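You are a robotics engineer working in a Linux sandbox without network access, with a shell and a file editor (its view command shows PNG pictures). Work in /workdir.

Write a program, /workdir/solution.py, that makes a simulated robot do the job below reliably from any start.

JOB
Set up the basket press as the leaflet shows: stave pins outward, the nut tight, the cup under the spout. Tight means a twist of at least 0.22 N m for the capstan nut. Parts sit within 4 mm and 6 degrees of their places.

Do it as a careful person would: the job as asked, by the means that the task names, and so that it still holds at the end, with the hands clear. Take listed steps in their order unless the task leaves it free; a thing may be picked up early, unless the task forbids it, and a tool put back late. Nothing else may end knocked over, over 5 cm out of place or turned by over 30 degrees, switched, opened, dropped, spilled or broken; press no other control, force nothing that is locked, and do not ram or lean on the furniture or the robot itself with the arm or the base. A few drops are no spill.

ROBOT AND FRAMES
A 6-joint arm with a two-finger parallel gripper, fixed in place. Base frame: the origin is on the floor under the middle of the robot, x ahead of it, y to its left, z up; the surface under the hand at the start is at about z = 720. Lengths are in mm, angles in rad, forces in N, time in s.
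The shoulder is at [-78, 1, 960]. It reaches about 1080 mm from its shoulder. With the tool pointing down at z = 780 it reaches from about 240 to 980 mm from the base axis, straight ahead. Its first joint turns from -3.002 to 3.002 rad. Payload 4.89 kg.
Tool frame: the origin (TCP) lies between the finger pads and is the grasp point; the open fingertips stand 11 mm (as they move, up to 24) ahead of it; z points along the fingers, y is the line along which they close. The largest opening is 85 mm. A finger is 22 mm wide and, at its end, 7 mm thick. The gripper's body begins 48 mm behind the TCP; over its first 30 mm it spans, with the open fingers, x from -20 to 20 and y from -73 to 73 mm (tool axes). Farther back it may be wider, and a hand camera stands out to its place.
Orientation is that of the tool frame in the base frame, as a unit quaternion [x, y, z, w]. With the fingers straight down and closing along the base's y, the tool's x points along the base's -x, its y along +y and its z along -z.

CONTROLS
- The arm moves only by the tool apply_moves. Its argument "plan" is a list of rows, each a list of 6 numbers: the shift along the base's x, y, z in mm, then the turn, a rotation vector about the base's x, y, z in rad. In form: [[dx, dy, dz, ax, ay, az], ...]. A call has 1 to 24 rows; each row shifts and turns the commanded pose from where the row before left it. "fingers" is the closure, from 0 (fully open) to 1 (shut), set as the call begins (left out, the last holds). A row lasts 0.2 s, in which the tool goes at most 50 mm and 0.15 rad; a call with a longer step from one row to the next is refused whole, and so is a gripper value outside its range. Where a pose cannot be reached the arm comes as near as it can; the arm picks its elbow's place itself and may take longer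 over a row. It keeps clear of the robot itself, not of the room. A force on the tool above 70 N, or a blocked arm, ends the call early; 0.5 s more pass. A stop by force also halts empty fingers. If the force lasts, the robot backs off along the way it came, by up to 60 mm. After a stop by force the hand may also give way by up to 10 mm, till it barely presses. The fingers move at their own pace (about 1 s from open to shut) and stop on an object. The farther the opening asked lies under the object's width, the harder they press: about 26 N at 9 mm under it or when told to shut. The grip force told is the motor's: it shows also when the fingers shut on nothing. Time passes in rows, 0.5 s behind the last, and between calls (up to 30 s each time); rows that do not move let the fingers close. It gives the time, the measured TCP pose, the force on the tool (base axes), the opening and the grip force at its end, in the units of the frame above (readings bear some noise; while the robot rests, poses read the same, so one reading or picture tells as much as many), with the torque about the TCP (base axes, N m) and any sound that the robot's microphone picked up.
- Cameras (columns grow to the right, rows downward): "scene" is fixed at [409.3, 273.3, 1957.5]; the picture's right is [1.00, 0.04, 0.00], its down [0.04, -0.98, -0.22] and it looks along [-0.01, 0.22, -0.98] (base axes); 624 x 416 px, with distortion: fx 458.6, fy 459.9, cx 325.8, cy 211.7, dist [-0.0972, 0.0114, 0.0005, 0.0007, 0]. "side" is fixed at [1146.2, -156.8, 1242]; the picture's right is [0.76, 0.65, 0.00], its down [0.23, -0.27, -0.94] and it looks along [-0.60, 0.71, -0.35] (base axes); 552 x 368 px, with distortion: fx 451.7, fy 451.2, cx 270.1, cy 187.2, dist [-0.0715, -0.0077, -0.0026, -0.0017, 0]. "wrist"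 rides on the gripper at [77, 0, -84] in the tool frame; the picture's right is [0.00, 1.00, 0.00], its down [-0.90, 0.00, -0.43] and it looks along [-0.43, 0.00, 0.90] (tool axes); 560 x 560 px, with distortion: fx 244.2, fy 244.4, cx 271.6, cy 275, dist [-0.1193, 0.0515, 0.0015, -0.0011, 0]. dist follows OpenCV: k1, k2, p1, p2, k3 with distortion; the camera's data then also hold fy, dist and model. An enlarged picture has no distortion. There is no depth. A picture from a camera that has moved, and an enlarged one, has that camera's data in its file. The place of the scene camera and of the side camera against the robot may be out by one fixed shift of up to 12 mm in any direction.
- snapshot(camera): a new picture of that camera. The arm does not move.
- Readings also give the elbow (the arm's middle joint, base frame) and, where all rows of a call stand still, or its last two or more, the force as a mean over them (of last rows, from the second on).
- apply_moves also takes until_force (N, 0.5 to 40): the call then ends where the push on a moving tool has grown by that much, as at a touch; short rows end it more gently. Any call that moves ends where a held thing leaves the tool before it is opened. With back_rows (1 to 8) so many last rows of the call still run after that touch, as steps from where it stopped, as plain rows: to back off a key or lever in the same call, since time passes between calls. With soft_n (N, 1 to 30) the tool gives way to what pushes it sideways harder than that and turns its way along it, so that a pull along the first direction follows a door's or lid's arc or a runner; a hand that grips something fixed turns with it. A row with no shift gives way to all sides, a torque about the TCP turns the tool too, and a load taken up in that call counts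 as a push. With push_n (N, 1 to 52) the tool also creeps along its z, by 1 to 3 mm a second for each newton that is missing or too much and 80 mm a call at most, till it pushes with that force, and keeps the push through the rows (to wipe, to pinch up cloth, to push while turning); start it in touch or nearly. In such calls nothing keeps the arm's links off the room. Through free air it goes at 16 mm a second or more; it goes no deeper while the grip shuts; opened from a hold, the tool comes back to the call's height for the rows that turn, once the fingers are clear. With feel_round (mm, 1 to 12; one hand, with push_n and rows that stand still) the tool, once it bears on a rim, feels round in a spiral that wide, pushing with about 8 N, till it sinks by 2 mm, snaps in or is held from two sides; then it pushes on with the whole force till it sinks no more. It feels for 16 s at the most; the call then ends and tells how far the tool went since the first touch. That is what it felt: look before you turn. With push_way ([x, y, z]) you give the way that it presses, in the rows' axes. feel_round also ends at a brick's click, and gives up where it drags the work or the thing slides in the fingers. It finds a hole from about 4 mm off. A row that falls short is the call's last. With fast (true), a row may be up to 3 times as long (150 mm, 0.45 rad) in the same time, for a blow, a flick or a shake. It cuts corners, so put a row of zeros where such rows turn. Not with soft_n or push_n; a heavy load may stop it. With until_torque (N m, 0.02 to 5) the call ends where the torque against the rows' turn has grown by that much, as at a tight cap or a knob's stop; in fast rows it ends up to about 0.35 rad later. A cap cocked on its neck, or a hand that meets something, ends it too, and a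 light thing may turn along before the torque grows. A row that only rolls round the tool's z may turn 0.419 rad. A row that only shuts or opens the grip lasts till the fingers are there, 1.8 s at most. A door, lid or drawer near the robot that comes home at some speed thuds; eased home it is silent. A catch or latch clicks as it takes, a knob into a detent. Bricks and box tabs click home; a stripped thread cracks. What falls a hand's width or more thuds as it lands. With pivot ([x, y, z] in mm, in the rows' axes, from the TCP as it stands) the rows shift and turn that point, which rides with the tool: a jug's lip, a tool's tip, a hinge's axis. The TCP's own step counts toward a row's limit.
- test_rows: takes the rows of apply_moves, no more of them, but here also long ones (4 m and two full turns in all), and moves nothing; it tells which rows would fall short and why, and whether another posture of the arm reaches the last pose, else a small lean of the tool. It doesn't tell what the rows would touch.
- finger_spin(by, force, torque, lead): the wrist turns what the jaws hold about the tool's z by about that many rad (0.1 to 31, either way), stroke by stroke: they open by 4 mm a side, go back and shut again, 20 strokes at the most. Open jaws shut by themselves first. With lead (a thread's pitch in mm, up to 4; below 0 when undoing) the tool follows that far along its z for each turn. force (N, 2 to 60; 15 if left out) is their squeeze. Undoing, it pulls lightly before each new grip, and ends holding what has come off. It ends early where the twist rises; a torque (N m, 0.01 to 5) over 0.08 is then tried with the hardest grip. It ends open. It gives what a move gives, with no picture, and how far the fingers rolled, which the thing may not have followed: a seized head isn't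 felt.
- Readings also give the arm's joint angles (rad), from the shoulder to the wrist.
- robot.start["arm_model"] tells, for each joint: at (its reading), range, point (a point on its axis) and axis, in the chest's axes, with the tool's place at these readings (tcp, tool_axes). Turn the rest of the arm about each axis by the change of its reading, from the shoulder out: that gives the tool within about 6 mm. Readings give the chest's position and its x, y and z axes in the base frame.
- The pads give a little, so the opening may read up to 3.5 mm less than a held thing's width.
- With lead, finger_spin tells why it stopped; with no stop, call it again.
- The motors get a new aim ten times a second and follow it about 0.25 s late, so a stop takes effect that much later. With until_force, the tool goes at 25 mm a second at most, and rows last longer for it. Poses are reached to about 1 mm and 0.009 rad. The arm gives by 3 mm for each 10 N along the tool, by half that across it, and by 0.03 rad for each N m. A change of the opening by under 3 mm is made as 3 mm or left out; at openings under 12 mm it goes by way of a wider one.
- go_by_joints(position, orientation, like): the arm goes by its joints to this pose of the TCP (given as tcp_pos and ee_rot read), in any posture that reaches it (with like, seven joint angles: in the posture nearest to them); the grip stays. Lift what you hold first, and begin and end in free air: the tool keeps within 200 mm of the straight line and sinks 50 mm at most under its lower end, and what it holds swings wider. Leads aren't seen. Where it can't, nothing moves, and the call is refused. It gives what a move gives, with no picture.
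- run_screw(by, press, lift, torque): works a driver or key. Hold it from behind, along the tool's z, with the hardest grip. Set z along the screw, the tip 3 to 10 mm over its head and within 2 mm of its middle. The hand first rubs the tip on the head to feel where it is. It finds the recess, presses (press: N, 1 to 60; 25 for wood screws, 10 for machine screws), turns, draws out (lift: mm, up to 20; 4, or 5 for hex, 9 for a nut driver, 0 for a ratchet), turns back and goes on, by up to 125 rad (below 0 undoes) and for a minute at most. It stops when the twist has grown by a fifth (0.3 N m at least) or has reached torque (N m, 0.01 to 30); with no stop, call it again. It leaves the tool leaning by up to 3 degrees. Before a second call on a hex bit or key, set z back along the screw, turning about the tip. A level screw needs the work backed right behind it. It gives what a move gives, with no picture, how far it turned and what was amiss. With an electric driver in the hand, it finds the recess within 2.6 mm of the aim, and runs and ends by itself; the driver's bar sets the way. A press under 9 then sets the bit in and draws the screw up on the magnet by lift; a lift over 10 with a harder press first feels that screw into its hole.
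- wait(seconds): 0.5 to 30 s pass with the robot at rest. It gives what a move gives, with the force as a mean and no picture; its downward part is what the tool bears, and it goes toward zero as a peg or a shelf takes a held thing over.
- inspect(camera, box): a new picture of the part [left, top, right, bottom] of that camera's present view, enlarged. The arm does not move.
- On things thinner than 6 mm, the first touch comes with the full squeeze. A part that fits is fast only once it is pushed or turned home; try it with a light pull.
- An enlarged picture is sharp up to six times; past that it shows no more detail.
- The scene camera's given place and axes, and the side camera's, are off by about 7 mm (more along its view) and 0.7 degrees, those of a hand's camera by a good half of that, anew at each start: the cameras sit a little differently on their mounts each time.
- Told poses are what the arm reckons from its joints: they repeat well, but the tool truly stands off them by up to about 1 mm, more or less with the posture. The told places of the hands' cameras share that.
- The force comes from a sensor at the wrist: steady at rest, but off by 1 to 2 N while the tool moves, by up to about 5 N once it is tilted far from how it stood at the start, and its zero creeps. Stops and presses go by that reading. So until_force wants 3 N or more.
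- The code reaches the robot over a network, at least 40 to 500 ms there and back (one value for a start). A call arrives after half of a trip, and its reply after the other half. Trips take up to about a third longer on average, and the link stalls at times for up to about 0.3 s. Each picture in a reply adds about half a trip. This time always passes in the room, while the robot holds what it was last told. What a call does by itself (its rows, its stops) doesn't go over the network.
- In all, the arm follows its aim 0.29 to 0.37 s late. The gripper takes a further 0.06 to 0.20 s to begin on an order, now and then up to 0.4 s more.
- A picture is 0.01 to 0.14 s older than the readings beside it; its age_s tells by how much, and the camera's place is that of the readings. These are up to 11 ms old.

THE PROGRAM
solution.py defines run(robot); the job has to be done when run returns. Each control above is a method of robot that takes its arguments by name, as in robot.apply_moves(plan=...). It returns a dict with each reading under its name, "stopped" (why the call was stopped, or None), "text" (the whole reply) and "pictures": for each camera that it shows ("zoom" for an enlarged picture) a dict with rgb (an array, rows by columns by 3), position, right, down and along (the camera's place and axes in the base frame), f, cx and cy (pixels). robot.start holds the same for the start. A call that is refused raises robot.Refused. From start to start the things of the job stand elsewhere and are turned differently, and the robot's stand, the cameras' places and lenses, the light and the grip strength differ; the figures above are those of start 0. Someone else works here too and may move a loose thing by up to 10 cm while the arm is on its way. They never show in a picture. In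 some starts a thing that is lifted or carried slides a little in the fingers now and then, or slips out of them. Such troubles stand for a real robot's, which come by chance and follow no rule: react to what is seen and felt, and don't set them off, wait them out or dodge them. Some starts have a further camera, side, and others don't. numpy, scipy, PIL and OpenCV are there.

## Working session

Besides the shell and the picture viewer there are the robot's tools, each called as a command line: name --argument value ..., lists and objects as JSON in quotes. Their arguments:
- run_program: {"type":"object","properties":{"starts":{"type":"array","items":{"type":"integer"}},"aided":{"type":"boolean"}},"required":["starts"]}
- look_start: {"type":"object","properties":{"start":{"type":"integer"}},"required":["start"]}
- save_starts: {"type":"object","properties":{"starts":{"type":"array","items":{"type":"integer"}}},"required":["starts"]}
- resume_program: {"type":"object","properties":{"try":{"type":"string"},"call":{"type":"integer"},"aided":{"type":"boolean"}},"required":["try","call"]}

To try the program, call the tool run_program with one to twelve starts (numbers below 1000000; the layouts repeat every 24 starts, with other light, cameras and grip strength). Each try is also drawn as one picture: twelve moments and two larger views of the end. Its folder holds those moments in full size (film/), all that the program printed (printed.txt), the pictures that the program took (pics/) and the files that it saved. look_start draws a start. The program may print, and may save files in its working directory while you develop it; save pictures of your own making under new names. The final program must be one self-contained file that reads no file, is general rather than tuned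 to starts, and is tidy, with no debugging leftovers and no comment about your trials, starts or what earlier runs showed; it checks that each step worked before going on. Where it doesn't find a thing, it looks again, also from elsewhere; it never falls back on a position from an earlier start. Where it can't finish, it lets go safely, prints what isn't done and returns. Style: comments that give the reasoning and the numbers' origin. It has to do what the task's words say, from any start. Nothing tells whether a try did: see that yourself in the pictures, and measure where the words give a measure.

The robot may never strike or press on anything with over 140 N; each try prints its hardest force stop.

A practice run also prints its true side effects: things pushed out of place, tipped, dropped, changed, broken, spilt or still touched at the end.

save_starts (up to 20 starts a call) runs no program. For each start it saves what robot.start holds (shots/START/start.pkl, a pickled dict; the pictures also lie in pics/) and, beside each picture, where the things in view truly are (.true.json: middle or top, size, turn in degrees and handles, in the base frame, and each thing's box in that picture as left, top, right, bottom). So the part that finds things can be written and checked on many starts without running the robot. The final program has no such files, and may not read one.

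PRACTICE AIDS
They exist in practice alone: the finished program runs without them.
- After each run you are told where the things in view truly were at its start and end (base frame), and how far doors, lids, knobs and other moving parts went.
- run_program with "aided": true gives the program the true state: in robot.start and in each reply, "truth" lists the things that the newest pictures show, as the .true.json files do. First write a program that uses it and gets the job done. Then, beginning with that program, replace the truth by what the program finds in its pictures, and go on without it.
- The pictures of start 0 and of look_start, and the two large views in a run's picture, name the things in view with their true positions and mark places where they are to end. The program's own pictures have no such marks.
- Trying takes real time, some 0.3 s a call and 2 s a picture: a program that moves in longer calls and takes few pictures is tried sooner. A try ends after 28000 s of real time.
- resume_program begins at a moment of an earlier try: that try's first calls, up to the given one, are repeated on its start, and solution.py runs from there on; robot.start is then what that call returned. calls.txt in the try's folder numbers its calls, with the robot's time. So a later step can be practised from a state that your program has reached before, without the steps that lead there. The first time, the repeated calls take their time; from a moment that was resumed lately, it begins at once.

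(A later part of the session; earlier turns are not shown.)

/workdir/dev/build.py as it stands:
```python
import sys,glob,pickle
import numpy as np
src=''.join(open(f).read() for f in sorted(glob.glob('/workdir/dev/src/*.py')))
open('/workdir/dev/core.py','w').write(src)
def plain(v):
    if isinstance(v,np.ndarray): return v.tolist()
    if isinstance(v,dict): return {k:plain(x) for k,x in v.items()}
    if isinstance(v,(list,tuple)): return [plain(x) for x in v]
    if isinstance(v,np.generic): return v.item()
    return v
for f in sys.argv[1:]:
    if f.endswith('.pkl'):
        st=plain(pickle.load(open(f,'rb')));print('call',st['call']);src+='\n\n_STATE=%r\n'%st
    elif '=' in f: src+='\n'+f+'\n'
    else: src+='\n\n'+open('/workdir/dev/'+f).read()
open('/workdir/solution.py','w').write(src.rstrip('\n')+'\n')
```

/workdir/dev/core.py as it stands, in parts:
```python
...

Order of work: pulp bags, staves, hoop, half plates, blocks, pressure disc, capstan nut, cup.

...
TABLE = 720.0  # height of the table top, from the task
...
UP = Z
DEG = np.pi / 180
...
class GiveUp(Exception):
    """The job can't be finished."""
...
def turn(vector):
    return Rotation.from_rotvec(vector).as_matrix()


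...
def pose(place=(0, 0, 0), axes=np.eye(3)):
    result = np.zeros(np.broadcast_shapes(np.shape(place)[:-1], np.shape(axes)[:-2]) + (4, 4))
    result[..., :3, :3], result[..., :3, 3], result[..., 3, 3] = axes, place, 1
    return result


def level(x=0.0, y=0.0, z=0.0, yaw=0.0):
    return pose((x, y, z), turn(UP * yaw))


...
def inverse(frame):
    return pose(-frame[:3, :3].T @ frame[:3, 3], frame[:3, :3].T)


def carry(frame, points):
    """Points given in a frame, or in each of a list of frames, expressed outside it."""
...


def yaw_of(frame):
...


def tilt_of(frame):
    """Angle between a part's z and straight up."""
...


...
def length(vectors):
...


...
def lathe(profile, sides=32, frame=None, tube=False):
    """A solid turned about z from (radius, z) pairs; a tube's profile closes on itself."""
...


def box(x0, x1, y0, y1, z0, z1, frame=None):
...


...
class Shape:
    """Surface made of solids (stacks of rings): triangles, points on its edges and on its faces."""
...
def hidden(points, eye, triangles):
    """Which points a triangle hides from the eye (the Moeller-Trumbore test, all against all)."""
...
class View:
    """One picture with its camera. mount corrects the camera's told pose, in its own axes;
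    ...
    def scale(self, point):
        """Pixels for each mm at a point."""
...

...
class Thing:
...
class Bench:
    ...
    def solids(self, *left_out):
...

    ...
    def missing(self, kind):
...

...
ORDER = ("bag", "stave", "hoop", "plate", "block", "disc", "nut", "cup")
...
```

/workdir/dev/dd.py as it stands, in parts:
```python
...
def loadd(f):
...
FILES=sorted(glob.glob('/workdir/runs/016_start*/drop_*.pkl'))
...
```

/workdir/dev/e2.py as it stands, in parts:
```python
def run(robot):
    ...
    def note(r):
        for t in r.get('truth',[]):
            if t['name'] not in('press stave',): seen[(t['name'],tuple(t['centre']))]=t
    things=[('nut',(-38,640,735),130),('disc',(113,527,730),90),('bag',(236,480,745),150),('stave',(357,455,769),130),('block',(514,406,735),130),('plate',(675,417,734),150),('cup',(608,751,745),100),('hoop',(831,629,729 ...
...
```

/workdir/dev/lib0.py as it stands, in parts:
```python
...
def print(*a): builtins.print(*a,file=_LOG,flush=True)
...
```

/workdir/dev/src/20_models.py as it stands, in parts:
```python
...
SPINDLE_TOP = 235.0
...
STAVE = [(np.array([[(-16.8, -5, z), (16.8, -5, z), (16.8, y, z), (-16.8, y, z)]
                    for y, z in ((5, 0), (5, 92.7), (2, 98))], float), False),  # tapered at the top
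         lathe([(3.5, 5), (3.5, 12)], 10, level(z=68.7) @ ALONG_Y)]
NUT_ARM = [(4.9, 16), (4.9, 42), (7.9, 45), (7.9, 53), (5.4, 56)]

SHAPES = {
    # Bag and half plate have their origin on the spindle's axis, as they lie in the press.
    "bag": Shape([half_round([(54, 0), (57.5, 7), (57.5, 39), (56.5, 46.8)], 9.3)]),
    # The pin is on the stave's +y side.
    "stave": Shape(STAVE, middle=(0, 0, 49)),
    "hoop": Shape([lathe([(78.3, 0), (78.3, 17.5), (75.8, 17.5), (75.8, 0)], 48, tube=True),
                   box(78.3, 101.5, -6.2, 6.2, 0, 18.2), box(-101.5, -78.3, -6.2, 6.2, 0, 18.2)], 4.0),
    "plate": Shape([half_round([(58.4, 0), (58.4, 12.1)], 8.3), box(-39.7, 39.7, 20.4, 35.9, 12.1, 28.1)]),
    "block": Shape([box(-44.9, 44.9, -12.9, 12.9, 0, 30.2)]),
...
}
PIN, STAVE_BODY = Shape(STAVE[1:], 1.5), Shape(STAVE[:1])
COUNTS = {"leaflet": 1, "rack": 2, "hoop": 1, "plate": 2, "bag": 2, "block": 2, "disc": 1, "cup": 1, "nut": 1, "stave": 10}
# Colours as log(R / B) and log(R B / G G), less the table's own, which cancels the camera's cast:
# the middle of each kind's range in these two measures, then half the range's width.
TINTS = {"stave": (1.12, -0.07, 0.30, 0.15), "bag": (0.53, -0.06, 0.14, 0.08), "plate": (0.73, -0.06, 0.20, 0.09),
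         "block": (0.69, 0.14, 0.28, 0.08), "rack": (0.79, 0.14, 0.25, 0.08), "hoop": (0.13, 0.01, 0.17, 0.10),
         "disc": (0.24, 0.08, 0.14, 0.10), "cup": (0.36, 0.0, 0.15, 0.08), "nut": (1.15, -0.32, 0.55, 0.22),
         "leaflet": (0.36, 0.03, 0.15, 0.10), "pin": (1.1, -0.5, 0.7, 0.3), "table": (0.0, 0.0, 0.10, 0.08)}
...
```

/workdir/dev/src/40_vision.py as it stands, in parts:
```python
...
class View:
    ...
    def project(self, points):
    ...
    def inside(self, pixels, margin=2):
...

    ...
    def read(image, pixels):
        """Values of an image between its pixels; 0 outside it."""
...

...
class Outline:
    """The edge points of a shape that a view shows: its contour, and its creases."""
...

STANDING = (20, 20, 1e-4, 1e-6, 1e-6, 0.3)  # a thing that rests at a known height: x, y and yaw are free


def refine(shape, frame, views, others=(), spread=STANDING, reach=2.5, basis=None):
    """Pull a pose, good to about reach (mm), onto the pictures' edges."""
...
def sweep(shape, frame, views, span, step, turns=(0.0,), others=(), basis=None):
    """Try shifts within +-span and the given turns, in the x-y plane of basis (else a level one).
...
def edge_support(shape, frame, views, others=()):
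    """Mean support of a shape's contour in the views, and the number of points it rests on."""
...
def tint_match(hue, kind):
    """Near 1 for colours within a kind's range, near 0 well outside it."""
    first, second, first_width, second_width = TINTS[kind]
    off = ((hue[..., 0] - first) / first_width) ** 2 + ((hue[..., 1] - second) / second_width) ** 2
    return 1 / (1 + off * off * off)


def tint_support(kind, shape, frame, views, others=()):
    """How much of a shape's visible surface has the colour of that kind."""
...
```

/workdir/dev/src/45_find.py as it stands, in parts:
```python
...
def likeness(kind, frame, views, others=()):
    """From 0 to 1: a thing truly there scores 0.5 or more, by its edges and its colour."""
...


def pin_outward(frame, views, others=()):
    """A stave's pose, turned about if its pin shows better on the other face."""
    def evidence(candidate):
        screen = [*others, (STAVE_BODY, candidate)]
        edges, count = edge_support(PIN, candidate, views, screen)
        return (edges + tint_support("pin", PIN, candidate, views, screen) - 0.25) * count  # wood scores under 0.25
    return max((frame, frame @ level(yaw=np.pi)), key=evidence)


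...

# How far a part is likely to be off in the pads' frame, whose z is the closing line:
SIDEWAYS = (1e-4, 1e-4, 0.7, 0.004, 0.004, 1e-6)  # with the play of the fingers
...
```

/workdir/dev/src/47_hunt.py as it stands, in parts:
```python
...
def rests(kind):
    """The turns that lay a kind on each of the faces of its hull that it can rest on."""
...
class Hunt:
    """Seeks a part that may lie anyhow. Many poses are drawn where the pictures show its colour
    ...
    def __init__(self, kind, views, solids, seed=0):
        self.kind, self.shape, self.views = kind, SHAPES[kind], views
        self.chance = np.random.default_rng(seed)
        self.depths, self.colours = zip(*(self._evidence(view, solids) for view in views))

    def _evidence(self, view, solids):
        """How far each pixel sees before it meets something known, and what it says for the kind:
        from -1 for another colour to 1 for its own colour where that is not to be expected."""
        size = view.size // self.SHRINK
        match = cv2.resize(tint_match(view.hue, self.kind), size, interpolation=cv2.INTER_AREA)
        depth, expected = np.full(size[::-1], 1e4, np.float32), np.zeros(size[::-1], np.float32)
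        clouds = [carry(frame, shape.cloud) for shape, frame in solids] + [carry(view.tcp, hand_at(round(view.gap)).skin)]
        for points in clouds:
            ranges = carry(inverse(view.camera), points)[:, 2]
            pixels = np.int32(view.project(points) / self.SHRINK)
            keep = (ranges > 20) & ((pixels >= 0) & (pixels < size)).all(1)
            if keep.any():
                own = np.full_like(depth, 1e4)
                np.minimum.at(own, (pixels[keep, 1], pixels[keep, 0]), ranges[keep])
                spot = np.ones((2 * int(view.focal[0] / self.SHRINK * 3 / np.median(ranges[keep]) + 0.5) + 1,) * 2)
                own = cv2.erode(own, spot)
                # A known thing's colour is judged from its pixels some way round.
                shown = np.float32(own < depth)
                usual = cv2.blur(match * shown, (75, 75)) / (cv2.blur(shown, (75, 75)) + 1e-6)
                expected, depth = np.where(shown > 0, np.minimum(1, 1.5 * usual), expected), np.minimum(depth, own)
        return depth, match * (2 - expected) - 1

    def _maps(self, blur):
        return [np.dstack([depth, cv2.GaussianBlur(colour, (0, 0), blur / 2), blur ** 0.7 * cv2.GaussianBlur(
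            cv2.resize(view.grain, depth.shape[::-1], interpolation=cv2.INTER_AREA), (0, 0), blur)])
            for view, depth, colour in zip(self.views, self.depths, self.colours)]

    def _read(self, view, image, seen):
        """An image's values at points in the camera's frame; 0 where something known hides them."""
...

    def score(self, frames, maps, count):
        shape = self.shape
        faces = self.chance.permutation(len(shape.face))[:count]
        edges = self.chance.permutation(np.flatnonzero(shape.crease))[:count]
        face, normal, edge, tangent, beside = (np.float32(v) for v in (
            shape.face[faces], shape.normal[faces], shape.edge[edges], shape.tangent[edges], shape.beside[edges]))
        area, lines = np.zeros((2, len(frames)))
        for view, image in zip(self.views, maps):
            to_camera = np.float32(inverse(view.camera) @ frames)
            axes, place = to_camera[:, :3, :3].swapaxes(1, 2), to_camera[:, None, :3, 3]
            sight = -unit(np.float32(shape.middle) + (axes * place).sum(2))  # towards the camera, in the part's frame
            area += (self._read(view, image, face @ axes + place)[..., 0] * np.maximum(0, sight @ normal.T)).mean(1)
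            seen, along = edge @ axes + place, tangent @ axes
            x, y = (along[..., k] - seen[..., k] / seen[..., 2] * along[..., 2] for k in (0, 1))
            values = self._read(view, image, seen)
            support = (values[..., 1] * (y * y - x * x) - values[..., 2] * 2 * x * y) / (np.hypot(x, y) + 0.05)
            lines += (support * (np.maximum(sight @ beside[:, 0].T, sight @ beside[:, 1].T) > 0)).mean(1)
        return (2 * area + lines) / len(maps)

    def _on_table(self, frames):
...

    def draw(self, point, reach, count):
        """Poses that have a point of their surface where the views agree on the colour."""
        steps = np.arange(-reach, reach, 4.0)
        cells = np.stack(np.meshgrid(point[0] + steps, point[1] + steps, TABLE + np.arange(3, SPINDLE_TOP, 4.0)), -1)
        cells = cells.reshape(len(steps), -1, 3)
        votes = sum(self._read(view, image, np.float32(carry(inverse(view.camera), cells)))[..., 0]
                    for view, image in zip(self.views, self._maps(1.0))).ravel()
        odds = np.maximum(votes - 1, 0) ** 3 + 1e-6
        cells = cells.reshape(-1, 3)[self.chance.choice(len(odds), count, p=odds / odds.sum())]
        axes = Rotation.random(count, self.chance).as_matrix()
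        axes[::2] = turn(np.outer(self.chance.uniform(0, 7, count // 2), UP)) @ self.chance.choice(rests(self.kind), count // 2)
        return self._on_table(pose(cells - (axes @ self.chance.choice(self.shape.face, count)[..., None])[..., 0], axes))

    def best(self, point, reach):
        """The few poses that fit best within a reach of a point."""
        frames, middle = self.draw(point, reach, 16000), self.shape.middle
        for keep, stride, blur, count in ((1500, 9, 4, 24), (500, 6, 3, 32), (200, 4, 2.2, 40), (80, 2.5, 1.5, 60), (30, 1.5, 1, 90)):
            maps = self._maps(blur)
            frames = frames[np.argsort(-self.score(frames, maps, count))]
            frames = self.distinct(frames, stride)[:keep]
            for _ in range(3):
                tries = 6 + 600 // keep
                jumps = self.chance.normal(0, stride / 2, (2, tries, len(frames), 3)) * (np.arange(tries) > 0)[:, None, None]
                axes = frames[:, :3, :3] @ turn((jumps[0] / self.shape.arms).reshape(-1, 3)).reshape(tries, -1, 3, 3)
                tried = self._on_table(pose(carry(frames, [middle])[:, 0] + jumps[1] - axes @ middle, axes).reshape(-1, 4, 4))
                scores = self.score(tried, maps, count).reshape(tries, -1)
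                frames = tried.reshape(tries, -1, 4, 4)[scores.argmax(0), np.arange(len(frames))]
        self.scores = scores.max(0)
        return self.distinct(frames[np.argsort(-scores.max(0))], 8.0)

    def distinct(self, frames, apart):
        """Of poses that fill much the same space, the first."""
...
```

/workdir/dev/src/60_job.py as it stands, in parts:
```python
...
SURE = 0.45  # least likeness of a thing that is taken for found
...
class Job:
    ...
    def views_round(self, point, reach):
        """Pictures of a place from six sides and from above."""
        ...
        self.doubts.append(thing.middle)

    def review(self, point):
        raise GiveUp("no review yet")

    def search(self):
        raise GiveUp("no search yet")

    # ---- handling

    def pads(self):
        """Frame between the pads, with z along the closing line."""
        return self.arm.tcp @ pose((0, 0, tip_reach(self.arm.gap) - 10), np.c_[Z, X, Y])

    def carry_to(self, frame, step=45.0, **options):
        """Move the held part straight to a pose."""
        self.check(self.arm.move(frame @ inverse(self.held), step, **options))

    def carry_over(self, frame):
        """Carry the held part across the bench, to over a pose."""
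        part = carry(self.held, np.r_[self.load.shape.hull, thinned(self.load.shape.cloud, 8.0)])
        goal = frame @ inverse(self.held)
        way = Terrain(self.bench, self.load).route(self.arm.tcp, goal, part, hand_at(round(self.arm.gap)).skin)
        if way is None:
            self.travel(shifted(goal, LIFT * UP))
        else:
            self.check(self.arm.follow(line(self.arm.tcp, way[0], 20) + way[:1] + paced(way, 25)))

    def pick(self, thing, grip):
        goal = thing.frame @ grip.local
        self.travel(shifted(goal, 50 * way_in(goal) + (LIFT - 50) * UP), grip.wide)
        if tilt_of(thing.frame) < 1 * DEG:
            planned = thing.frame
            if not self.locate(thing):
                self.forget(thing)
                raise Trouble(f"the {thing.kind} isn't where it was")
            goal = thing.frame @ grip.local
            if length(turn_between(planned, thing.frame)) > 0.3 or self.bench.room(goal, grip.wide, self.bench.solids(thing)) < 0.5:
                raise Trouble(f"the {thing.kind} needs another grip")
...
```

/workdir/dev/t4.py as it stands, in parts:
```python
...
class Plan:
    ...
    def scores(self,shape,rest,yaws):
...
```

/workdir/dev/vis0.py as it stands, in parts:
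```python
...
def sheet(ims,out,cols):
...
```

View /tmp/a.png

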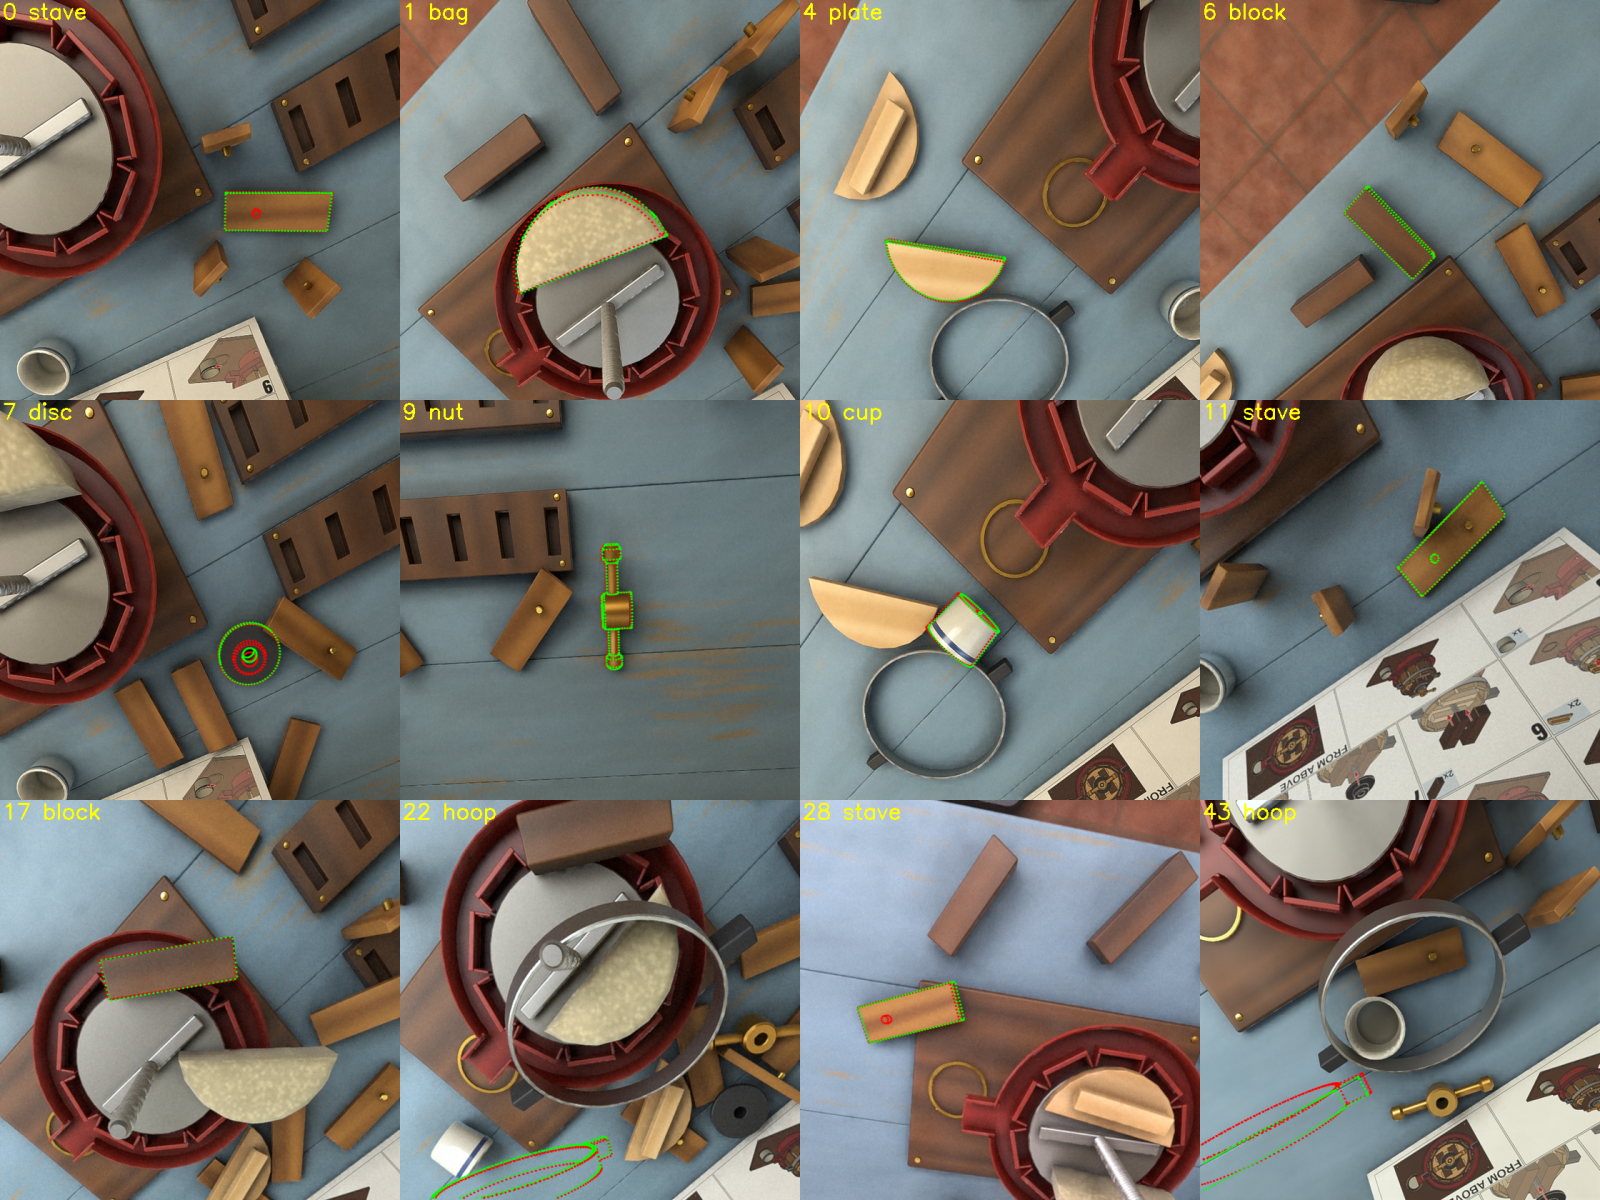

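```bash
cd /workdir/dev; python3 - <<'EOF'
s=open('src/20_models.py').read()
s=s.replace('''NUT_ARM =''','''HOOP = [lathe([(78.3, 0), (78.3, 17.5), (75.8, 17.5), (75.8, 0)], 48, tube=True),
        box(78.3, 101.5, -6.2, 6.2, 0, 18.2), box(-101.5, -78.3, -6.2, 6.2, 0, 18.2)]
NUT_ARM =''',1)
a=s.index('    "hoop": Shape([lathe');b=s.index('    "plate": Shape')
s=s[:a]+'    "hoop": Shape(HOOP, 4.0),\n'+s[b:]
s=s.replace("PIN, STAVE_BODY = Shape(STAVE[1:], 1.5), Shape(STAVE[:1])","PIN, STAVE_BODY, LUGS = Shape(STAVE[1:], 1.5), Shape(STAVE[:1]), Shape(HOOP[1:], 2.0)")
open('src/20_models.py','w').write(s)

s=open('src/45_find.py').read()
a=s.index('def pin_outward');b=s.index('# How far a part is likely to be off in the pads')
s=s[:a]+'''def pin_evidence(frame, views, others):
    """Above 0 where a stave's pin shows, below 0 where it should and doesn't, 0 where it is hidden."""
    screen = [*others, (STAVE_BODY, frame)]
    edges, count = edge_support(PIN, frame, views, screen)
    return (edges + tint_support("pin", PIN, frame, views, screen) - 0.25) * count / (count + 30)  # wood scores under 0.25


def on_lugs(frame, views, others, span):
    """A hoop's pose, turned by what its lugs alone tell; the ring's many edges say nothing of that."""
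    return sweep(LUGS, frame, views, 0, 1.5, np.arange(-span, span + 1, 1.0) * DEG, others, frame)


def fit(kind, frame, views, others=(), span=4.0, turns=(0.0,)):
    """A resting thing's pose near a guess, and how like the thing the pictures are there."""
    shape = SHAPES[kind]
    middle = carry(frame, shape.middle)
    views = sorted((v for v in views if v.inside(v.project(middle), 10)), key=lambda v: length(v.eye - middle))[:5]
    frame = refine(shape, sweep(shape, frame, views, span, 1.0 if span < 9 else 2.0, turns, others), views, others)
    if kind == "stave" and tilt_of(frame) < 5 * DEG:
        frame = max((frame, frame @ level(yaw=np.pi)), key=lambda f: pin_evidence(f, views, others))
    if kind == "hoop" and tilt_of(frame) < 5 * DEG:
        frame = on_lugs(frame, views, others, 15 if len(views) == 1 else 90)
    frame = refine(shape, frame, views, others, reach=1.5)
    return frame, likeness(kind, frame, views, others)


'''+s[b:]
open('src/45_find.py','w').write(s)

s=open('src/40_vision.py').read()
s=s.replace("""x, y and yaw are free
""","""x, y and yaw are free
FREE = (20, 20, 20, 0.3, 0.3, 0.3)
""")
open('src/40_vision.py','w').write(s)

s=open('src/47_hunt.py').read()
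s=s.replace("""        depth, expected = np.full(size[::-1], 1e4, np.float32), np.zeros(size[::-1], np.float32)
""","""        expected = cv2.resize(tint_match(view.hue, "table"), size, interpolation=cv2.INTER_AREA)
        depth = np.full_like(match, 1e4)
""")
a=s.index('    def draw(');b=s.index('    def best(')
s=s[:a]+'''    def draw(self, point, reach, count):
        """Poses that have a point of an edge where the views agree on an edge and on the colour."""
        steps = np.arange(-reach, reach, 3.0)
        cells = np.stack(np.meshgrid(point[0] + steps, point[1] + steps, TABLE + np.arange(6, SPINDLE_TOP, 4.0)), -1)
        cells, votes = cells.reshape(len(steps), -1, 3), 0
        for view, image in zip(self.views, self._maps(1.0)):
            values = self._read(view, image, np.float32(carry(inverse(view.camera), cells)))
            votes += np.minimum(values[..., 0] + 0.6, 1) * np.minimum(length(values[..., 1:]) + 0.1, 0.6)
        odds = np.float64(np.maximum(votes.ravel(), 0)) ** 5 + 1e-9
        cells = cells.reshape(-1, 3)[self.chance.choice(len(odds), count, p=odds / odds.sum())]
        # A third are turned anyhow, a third as they would rest on the table, a third stand nearly upright.
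        axes = Rotation.random(count, self.chance).as_matrix()
        spins = turn(np.outer(self.chance.uniform(0, 2 * np.pi, count // 3), UP))
        axes[1::3] = spins @ self.chance.choice(rests(self.kind), count // 3)
        axes[2::3] = spins @ turn(self.chance.normal(0, 0.2, (count // 3, 3)))
        edges = self.chance.choice(self.shape.edge[self.shape.crease], count)
        return self._on_table(pose(cells - (axes @ edges[..., None])[..., 0], axes))

'''+s[b:]
s=s.replace("reach, 16000)","reach, 30000)")
s=s.replace("        self.scores = scores.max(0)\n","")
s=s.replace("self.distinct(frames[np.argsort(-scores.max(0))], 8.0)","self.distinct(frames[np.argsort(-scores.max(0))], 8.0)[:3]")
s+='''def flip(axis, height, angle=np.pi):
    return level(z=height) @ pose(axes=turn(axis * angle)) @ level(z=-height)


# Turns that leave a part's bulk much where it was; only its small features tell them apart.
FLIPS = {"stave": [flip(X, 49), flip(Y, 49), flip(Z, 49)], "plate": [flip(Y, 6)], "block": [flip(X, 15.1, np.pi / 2)],
         "disc": [flip(X, 3.5)], "nut": [flip(X, 17), flip(X, 13.5), flip(X, 17, np.pi / 2), flip(X, 17, -np.pi / 2)],
         "cup": [flip(X, 21)]}


def sunk(shape, frame, solids):
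    """How deep a shape lies in the table or in other solids."""
    points = carry(frame, shape.edge)
    depth = TABLE - points[:, 2].min()
    for other, place in solids:
        if length(carry(place, other.middle) - carry(frame, shape.middle)) < other.radius + shape.radius:
            local = carry(inverse(place), points)
            apart, nearest = KDTree(other.face).query(local, 3)
            under = ((other.face[nearest] - local[:, None]) * other.normal[nearest]).sum(2).min(1)
            depth = max(depth, np.sort(np.where(under > apart[:, 0] - 2.5, under, 0))[-3])
    return depth


def seek(kind, views, solids, point, reach, seed):
    """The likeliest pose of a part that may lie anyhow, and its likeness."""
    shape, found = SHAPES[kind], []
    for guess in Hunt(kind, views, solids, seed).best(point, reach):
        for frame in [guess] + [guess @ change for change in FLIPS.get(kind, [])]:
            frame = refine(shape, frame, views, solids, FREE, 3.5)
            if kind == "hoop":
                frame = on_lugs(frame, views, solids, 90)
            frame = refine(shape, frame, views, solids, FREE, 2.0)
            score = likeness(kind, frame, views, solids) - 0.06 * max(0, sunk(shape, frame, solids) - 1)
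            found.append((score + (0.5 * pin_evidence(frame, views, solids) if kind == "stave" else 0), score, frame))
    _, score, frame = max(found, key=lambda entry: entry[0])
    if kind in ("bag", "hoop", "block") and tilt_of(frame) > np.pi / 2:  # these are the same either way up
        frame = frame @ flip(Y, shape.middle[2])
    if tilt_of(frame) < 3 * DEG and abs(frame[2, 3] - TABLE) < 3:
        frame = refine(shape, level(*frame[:2, 3], TABLE, yaw_of(frame)), views, solids)
    return frame, score


'''
open('src/47_hunt.py','w').write(s)

s=open('src/60_job.py').read()
a=s.index('    def review(');b=s.index('    # ---- handling')
s=s[:a]+'''    def review(self, point):
        point = point * (1, 1, 0) + (TABLE + 30) * UP
        self.take_stock(self.views_round(point, 170), point)

    def take_stock(self, views, point):
        """Check the things round a point against new pictures, then seek there whatever is missing."""
        bench, doubted = self.bench, []
        for thing in bench.things:
            if thing.kind in ORDER and length((thing.middle - point)[:2]) < 210:
                others = bench.solids(thing)
                if edge_support(thing.shape, thing.frame, views, others)[1] > 0.6 * thing.shape.crease.sum():
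                    frame = refine(thing.shape, thing.frame, views, others, (2, 2, 0.3, 0.005, 0.005, 0.05))
                    if likeness(thing.kind, frame, views, others) < (0.4 if thing.slot is None else 0.25):
                        doubted.append(thing)
                    elif thing.slot is None and not thing.standing or length(frame[:3, 3] - thing.frame[:3, 3]) > 1.5:
                        thing.frame = frame
        bench.things = [t for t in bench.things if t not in doubted]
        found = {}
        while True:
            for kind in ORDER:
                if bench.missing(kind) and kind not in found:
                    found[kind] = seek(kind, views, bench.solids(), point, 190, self.arm.reply["t"].__hash__() % 9999)
            kind = max(found, key=lambda k: found[k][1], default=None)
            if kind is None or found[kind][1] < SURE:
                break
            thing = Thing(kind, found.pop(kind)[0])
            bench.things.append(thing)
            # What was found near it, or not at all, may show better now that it is known.
            found = {k: (f, score) for k, (f, score) in found.items() if score > SURE
                     and length(carry(f, SHAPES[k].middle) - thing.middle) > thing.shape.radius + SHAPES[k].radius}
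        return doubted, found

    def search(self):
        raise GiveUp("no search yet")

'''+s[b:]
open('src/60_job.py','w').write(s)
EOF
cat > t16.py <<'EOF'
from dd import *
import time,types
NAMES={'press stave':'stave','steel hoop':'hoop','pulp bag':'bag','half plate':'plate','pressing block':'block'}
run=sys.argv[1];ims=[];J=Job.__new__(Job);J.bench=None
for i,f in enumerate(FILES):
    if 'start%s/'%run not in f: continue
    d,B,V=loadd(f);k=d['kind'];t0=time.time();p=carry(d['at'],SHAPES[k].middle)*(1,1,0)+750*UP
    if J.bench is None: J.bench=B
    else:
        gone=[t for t in prev if all(length(t.middle-u.middle)>5 for u in B.things)]
        J.bench.things=[t for t in J.bench.things if all(length(t.middle-u.middle)>8 for u in gone)]
    prev=[Thing(t.kind,t.frame) for t in B.things]
    J.arm=types.SimpleNamespace(reply={'t':float(i)});old=list(J.bench.things)
    doubted,rest=J.take_stock(V,p);new=[t for t in J.bench.things if t not in old]
    T={(NAMES[t['name']],)+tuple(t['centre']):t for t in d['truth'][-16:]}
    miss=[(key,t['tilt']) for key,t in T.items() if length((np.array(key[1:])-p)[:2])<190 and not any(u.kind==key[0] and length(u.middle-key[1:])<6 for u in J.bench.things)]
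    print(i,k,'%.0fs'%(time.time()-t0),'doubted',[t.kind for t in doubted],'new',[(t.kind,round(tilt_of(t.frame)/DEG),round(float(likeness(t.kind,t.frame,V,J.bench.solids(t))),2)) for t in new],'rest',{k:round(float(s),2) for k,(_,s) in rest.items()},'MISS' if miss else '',miss or '',flush=True)
    im=draw(V[-1],[(t.shape,t.frame,(0,255,0)) for t in new]+[(t.shape,t.frame,(255,0,0)) for t in doubted]);cv2.putText(im,'%d %s'%(i,k),(3,26),0,1,(255,255,0),2)
    ims.append(cv2.resize(im,(400,400),interpolation=cv2.INTER_AREA))
sheet(ims,'/tmp/a%s.png'%run,4)
EOF
python3 build.py; export OMP_NUM_THREADS=1 OPENBLAS_NUM_THREADS=1; (python3 t16.py 3 > /tmp/o3; python3 t16.py 7 >/tmp/o7) 2>&1 & (python3 t16.py 6 > /tmp/o6;python3 t16.py 8 >/tmp/o8) 2>&1; wait; cat /tmp/o3 /tmp/o6 /tmp/o7 /tmp/o8
```

```text
0 stave 4s doubted [] new [('stave', 84, 0.82)] rest {}  
1 bag 3s doubted [] new [('bag', 1, 0.63)] rest {}  
2 stave 4s doubted [] new [('stave', 84, 0.81)] rest {}  
3 stave 8s doubted ['stave'] new [('stave', 90, 0.85), ('stave', 90, 0.82)] rest {}  
4 plate 3s doubted [] new [('plate', 180, 0.91)] rest {}  
5 stave 4s doubted [] new [('stave', 0, 0.79)] rest {}  
6 block 4s doubted [] new [('block', 89, 0.75)] rest {}  
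7 disc 24s doubted ['stave', 'stave', 'stave', 'stave'] new [('stave', 84, 0.74), ('stave', 84, 0.76), ('stave', 96, 0.73), ('stave', 82, 0.74), ('disc', 179, 0.69)] rest {}  
8 stave 12s doubted ['stave', 'stave'] new [('stave', 84, 0.78), ('stave', 96, 0.72), ('stave', 90, 0.77)] rest {}  
9 nut 4s doubted [] new [('nut', 91, 0.6)] rest {}  
10 cup 4s doubted [] new [('cup', 81, 0.54)] rest {}  
11 stave 4s doubted [] new [('stave', 90, 0.71)] rest {}  
12 bag 4s doubted [] new [('bag', 5, 0.41)] rest {}  
13 stave 7s doubted ['bag'] new [('bag', 3, 0.42), ('stave', 90, 0.53)] rest {}  
14 stave 4s doubted [] new [('stave', 67, 0.81)] rest {}  
15 plate 15s doubted ['stave', 'stave'] new [('plate', 10, 0.8), ('stave', 83, 0.74), ('stave', 90, 0.66)] rest {}  
16 stave 4s doubted [] new [('stave', 90, 0.58)] rest {}  
17 block 8s doubted ['stave'] new [('stave', 84, 0.76), ('block', 1, 0.55)] rest {}  
18 disc 18s doubted ['bag', 'stave', 'stave'] new [('disc', 178, 0.7), ('stave', 83, 0.7), ('stave', 90, 0.75), ('bag', 1, 0.47)] rest {}  
19 stave 11s doubted ['disc'] new [('stave', 89, 0.76), ('disc', 178, 0.62)] rest {}  
20 nut 29s doubted ['plate', 'stave', 'stave'] new [('plate', 0, 0.77), ('nut', 15, 0.56), ('stave', 86, 0.66), ('stave', 90, 0.62)] rest {}  
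21 cup 3s doubted [] new [('cup', 87, 0.71)] rest {}  
22 hoop 11s doubted ['nut'] new [] rest {'hoop': 0.05, 'nut': 0.14} MISS [(('hoop', 707.0, 18.0, 836.0), 33)]
23 stave 4s doubted [] new [('stave', 90, 0.68)] rest {}  
24 bag 3s doubted [] new [('bag', 1, 0.68)] rest {}  
25 stave 4s doubted [] new [('stave', 90, 0.81)] rest {}  
26 stave 8s doubted ['stave'] new [('stave', 84, 0.77), ('stave', 90, 0.67)] rest {}  
27 plate 4s doubted [] new [('plate', 0, 0.72)] rest {}  
28 stave 4s doubted [] new [('stave', 101, 0.8)] rest {}  
29 block 7s doubted ['stave'] new [('block', 0, 0.78), ('stave', 97, 0.66)] rest {}  
30 stave 11s doubted [] new [('stave', 90, 0.76)] rest {'disc': -0.23}  
31 nut 30s doubted ['bag', 'stave'] new [('stave', 90, 0.72), ('bag', 2, 0.64), ('nut', 179, 0.57)] rest {'disc': -0.26}  
32 cup 10s doubted [] new [('cup', 87, 0.73)] rest {'disc': 0.36}  
33 stave 4s doubted [] new [('stave', 90, 0.82)] rest {}  
34 bag 3s doubted [] new [('bag', 37, 0.71)] rest {}  
35 stave 7s doubted ['stave'] new [('stave', 90, 0.77), ('stave', 30, 0.83)] rest {}  
36 plate 4s doubted [] new [('plate', 0, 0.77)] rest {}  
37 stave 4s doubted [] new [('stave', 84, 0.85)] rest {}  
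38 block 3s doubted [] new [('block', 8, 0.77)] rest {}  
39 disc 3s doubted [] new [('disc', 0, 0.76)] rest {}  
40 stave 5s doubted [] new [('stave', 90, 0.6)] rest {} MISS [(('stave', 432.0, -127.0, 727.0), 84)]
41 nut 20s doubted ['stave', 'stave'] new [('stave', 7, 0.67), ('stave', 96, 0.77)] rest {'nut': 0.04} MISS [(('stave', 547.0, -200.0, 733.0), 90), (('bag', 562.0, -175.0, 753.0), 43)]
42 cup 12s doubted [] new [('cup', 0, 0.73)] rest {'nut': 0.08}  
43 hoop 33s doubted ['cup'] new [('cup', 0, 0.68), ('hoop', 37, 0.67)] rest {'nut': -0.1}  
```

```bash
cd /workdir/dev; cat > t17.py <<'EOF'
from dd import *
ims=[]
for i in (31,40,41):
    d,B,V=loadd(FILES[i]);k=d['kind'];p=carry(d['at'],SHAPES[k].middle)
    q={31:None,40:np.array([432,-127,727.]),41:np.array([555,-190,740.])}[i]
    if q is None:
        f,s=seek(k,V,B.solids(),p,190,0);q=carry(f,SHAPES[k].middle)
    for v in V[:6]:
        c=np.int32(v.project(q));r=int(65*v.scale(q));im=cv2.getRectSubPix(draw(v,[(SHAPES[k],f,(0,255,0))]) if i==31 and v is V[0] else v.raw,(2*r,2*r),tuple(map(float,np.clip(c,0,559))))
        ims.append(cv2.resize(im,(280,280),interpolation=cv2.INTER_CUBIC))
sheet(ims,'/tmp/a.png',6)
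for i in (1,12,13,18,24,34):
    d,B,V=loadd(FILES[i]);p=carry(d['at'],SHAPES[d['kind']].middle)
    f,s=seek('bag',V,[x for x in B.solids()],p,190,0)
    pts=carry(f,SHAPES['bag'].face[SHAPES['bag'].normal@f[2,:3]>0.7])
    h=View.read(V[-1].hue,V[-1].project(pts))
    print(i,V[0].blue,edge_support(SHAPES['bag'],f,V,B.solids()),tint_support('bag',SHAPES['bag'],f,V,B.solids()),np.percentile(h,[10,50,90],axis=0).T.tolist().__repr__()[:0],np.percentile(h,[10,50,90],axis=0).T.ravel())
EOF
python3 t17.py
```

```text
1 [-0.15 -0.11] (np.float64(0.625258506817044), 802) 0.7785384941884249  [ 0.48  0.53  0.56 -0.08 -0.07 -0.04]
12 [-0.24 -0.1 ] (np.float64(0.6112986518817721), 798) 0.8778154645854583  [ 0.51  0.53  0.55 -0.08 -0.07 -0.05]
13 [-0.24 -0.1 ] (np.float64(0.4217376684477254), 578) 0.8569411237126902  [ 0.    0.    0.56 -0.08  0.    0.  ]
18 [-0.24 -0.1 ] (np.float64(0.45082002164817586), 772) 0.8834368698824728  [ 0.52  0.54  0.55 -0.09 -0.07 -0.04]
24 [-0.23 -0.  ] (np.float64(0.496709209582703), 766) 0.8872035469527888  [ 0.52  0.54  0.55 -0.08 -0.07 -0.04]
34 [-0.22 -0.1 ] (np.float64(0.634746839821727), 819) 0.8372256384549219  [ 0.42  0.49  0.53 -0.07 -0.05  0.02]
```

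View /tmp/a.png

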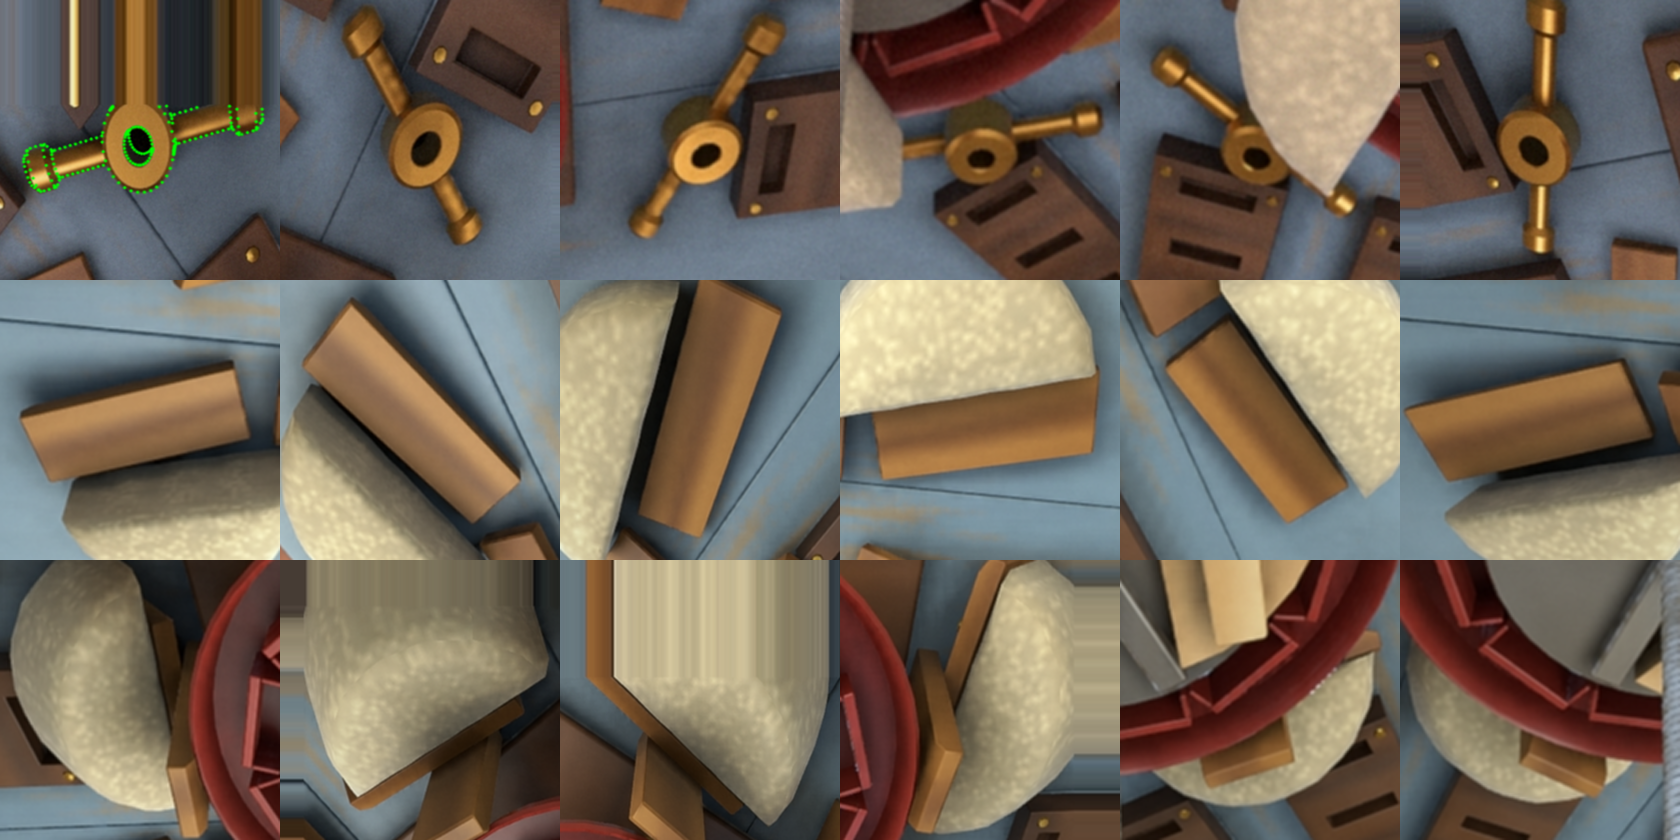

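```bash
cd /workdir/dev; cat > t18.py <<'EOF'
from dd import *
import time
for i,c in ((22,(707,18,836)),(43,(713,-343,774))):
    d,B,V=loadd(FILES[i]);k='hoop';S=SHAPES[k];p=carry(d['at'],S.middle)
    H=Hunt(k,V,B.solids());
    ax=Rotation.random(30000,1).as_matrix();F=pose(c-ax@S.middle,ax);f=F[H.score(F,H._maps(1.5),90).argmax()]
    f=refine(S,f,V,B.solids(),FREE,3);print(i,likeness(k,f,V,B.solids()),edge_support(S,f,V,B.solids()),tint_support(k,S,f,V,B.solids()),[H.score(f[None],H._maps(b),400).round(2) for b in (4,3,1.5,1)])
    D=H.draw(p,190,30000);e=length(carry(D,[S.middle])[:,0]-c)+77*length(np.cross(D[:,:3,2],f[:3,2]));print(' draws near',np.sort(e)[:8])
    s=H.score(D,H._maps(4),24);print(' coarse',np.percentile(s,[50,95,99,100]),s[np.argsort(e)[:8]])
    for seed in range(5):
        G=Hunt(k,V,B.solids(),seed).best(p,190);print('  ',length(carry(G,[S.middle])[:,0]-c),H.score(G,H._maps(1),400))
    ims=[np.dstack([(H.colours[n]+1)*127]*3) for n in (0,3,6)]+[cv2.resize(V[n].raw,(280,280)) for n in (0,3,6)]
    if i==22: sheet([cv2.resize(np.float32(x),(420,420)) for x in ims],'/tmp/a.png',3)
EOF
python3 t18.py
```

```text
22 0.30668631561413773 (np.float64(0.6986797257013135), 1846) 0.1389512166054272 [array([0.11]), array([0.1]), array([0.05]), array([0.02])]
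 draws near [36.28 38.92 40.55 42.31 47.15 52.54 53.87 54.75]
 coarse [-0.06  0.    0.02  0.1 ] [-0.31 -0.26 -0.07 -0.1  -0.09  0.   -0.15 -0.13]
   [265.98 233.12 286.79] [0.02 0.   0.01]
   [274.66 262.47 290.02] [0.02 0.02 0.01]
   [253.94 266.38 244.45] [0.02 0.02 0.01]
   [273.39 256.16 266.45] [0.02 0.02 0.01]
   [272.83 256.47 259.11] [0.02 0.01 0.01]
43 0.5669457746090476 (np.float64(0.6948975309466695), 1977) 0.5158696057484744 [array([0.36]), array([0.37]), array([0.33]), array([0.26])]
 draws near [18.83 22.8  25.62 26.15 26.27 29.29 29.42 29.57]
 coarse [-0.07  0.04  0.12  0.44] [ 0.21 -0.03  0.05  0.27  0.18  0.14  0.02  0.09]
   [0.52 1.66 1.09] [0.29 0.22 0.2 ]
   [1.74 1.66 0.68] [0.21 0.26 0.24]
   [1.74 1.49 1.1 ] [0.24 0.22 0.2 ]
   [0.59 1.8  0.83] [0.28 0.25 0.24]
   [0.48 1.4  1.57] [0.24 0.23 0.22]
```

View /tmp/a.png

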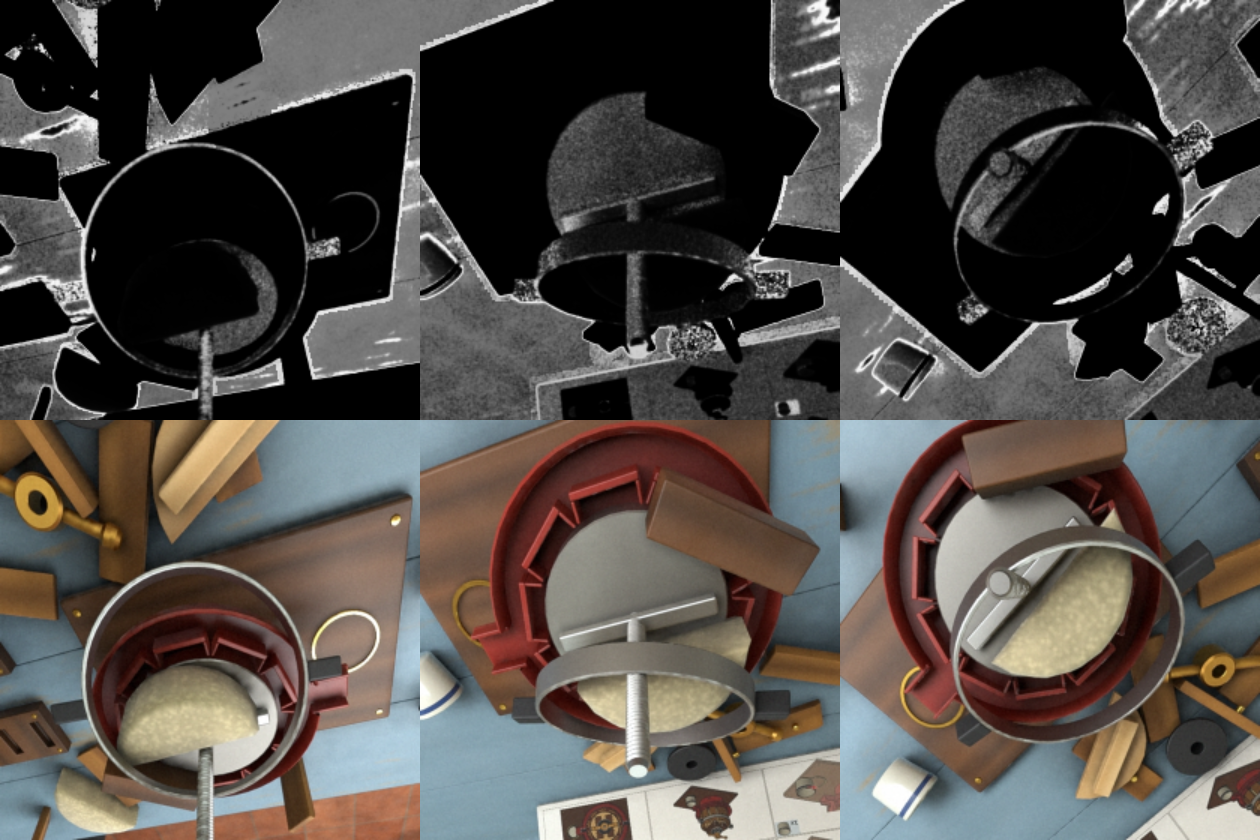

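```bash
cd /workdir/dev; python3 - <<'EOF'
s=open('src/47_hunt.py').read()
s=s.replace('''        self.depths, self.colours = zip(*(self._evidence(view, solids) for view in views))
''','''        self.depths, self.colours = zip(*(self._evidence(view, solids) for view in views))
        self.grains = [self._strange_edges(view, solids, depth) for view, depth in zip(views, self.depths)]
''')
s=s.replace('''        return depth, match * (2 - expected) - 1

    def _maps(self, blur):
        return [np.dstack([depth, cv2.GaussianBlur(colour, (0, 0), blur / 2), blur ** 0.7 * cv2.GaussianBlur(
            cv2.resize(view.grain, depth.shape[::-1], interpolation=cv2.INTER_AREA), (0, 0), blur)])
            for view, depth, colour in zip(self.views, self.depths, self.colours)]
''','''        return depth, (match * (2 - expected) - 1) * (self.kind in TINTS)

    def _strange_edges(self, view, solids, depth):
        """A view's edges, less those of the known things."""
        strange = np.ones(view.grain.shape[:2], np.float32)
        for shape, frame in solids:
            outline = Outline(view, shape, frame)
            if len(outline.points):
                seen = carry(inverse(view.camera) @ frame, outline.points)
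                shown = seen[:, 2] < View.read(depth, view.project(carry(frame, outline.points)) / self.SHRINK) + 15
                ends = outline.points[shown, None] + outline.tangents[shown, None] * [[-2.5], [2.5]]
                cv2.polylines(strange, list(np.int32(view.project(carry(frame, ends)).round())), False, 0, 3)
        return cv2.resize(view.grain * strange[..., None], depth.shape[::-1], interpolation=cv2.INTER_AREA)

    def _maps(self, blur):
        return [np.dstack([depth, cv2.GaussianBlur(colour, (0, 0), blur / 2), blur ** 0.7 * cv2.GaussianBlur(grain, (0, 0), blur)])
                for depth, colour, grain in zip(self.depths, self.colours, self.grains)]
''')
s=s.replace('''    def score(self, frames, maps, count):
        shape = self.shape
''','''    def score(self, frames, maps, count):
        """How well each pose fits, judged by a count of the points on its faces and edges."""
        if len(frames) > 30000:
            return np.concatenate([self.score(half, maps, count) for half in np.array_split(frames, 2)])
        shape = self.shape
''')
s=s.replace("self.draw(point, reach, 30000), self.shape.middle","self.draw(point, reach, 30000 * round(1 + (self.shape.radius / 60) ** 3)), self.shape.middle")
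open('src/47_hunt.py','w').write(s)
s=open('src/20_models.py').read()
s=s.replace(''' "hoop": (0.13, 0.01, 0.17, 0.10),\n''','\n').replace("then half the range's width.","then half the range's width.\n# The hoop has no colour of its own: it mirrors what is round it.")
open('src/20_models.py','w').write(s)
s=open('src/40_vision.py').read()
s=s.replace('''    first, second, first_width, second_width = TINTS[kind]''','''    first, second, first_width, second_width = TINTS.get(kind, (0, 0, np.inf, np.inf))''')
open('src/40_vision.py','w').write(s)
EOF
python3 build.py; python3 t18.py
```

```text
22 0.6213291330292483 (np.float64(0.6213291330292483), 1853) 0.9986824769433466 [array([0.27]), array([0.27]), array([0.25]), array([0.21])]
 draws near [16.05 27.83 29.28 30.4  34.05 34.16 34.61 35.93]
 coarse [0.   0.04 0.07 0.19] [0.1  0.13 0.07 0.09 0.15 0.09 0.05 0.14]
   [1.29 1.88 1.87] [0.21 0.19 0.2 ]
   [1.79 2.14 2.14] [0.22 0.21 0.21]
   [0.45 2.05 1.11] [0.19 0.2  0.21]
   [1.12 1.68 1.7 ] [0.21 0.21 0.21]
   [1.9  1.41 1.77] [0.21 0.2  0.21]
43 0.6887260311727305 (np.float64(0.6887260311727305), 1969) 0.9986541049798116 [array([0.41]), array([0.42]), array([0.36]), array([0.3])]
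 draws near [20.06 20.76 25.77 27.76 34.83 34.98 35.5  36.32]
 coarse [0.   0.08 0.14 0.37] [0.33 0.26 0.23 0.27 0.18 0.2  0.17 0.09]
   [0.95 0.62 0.44] [0.29 0.33 0.29]
   [0.47 0.27 0.63] [0.31 0.31 0.31]
   [0.66 0.53 1.41] [0.32 0.28 0.29]
   [1.56 1.16 0.86] [0.33 0.31 0.3 ]
   [0.63 0.91 0.52] [0.33 0.3  0.28]
```

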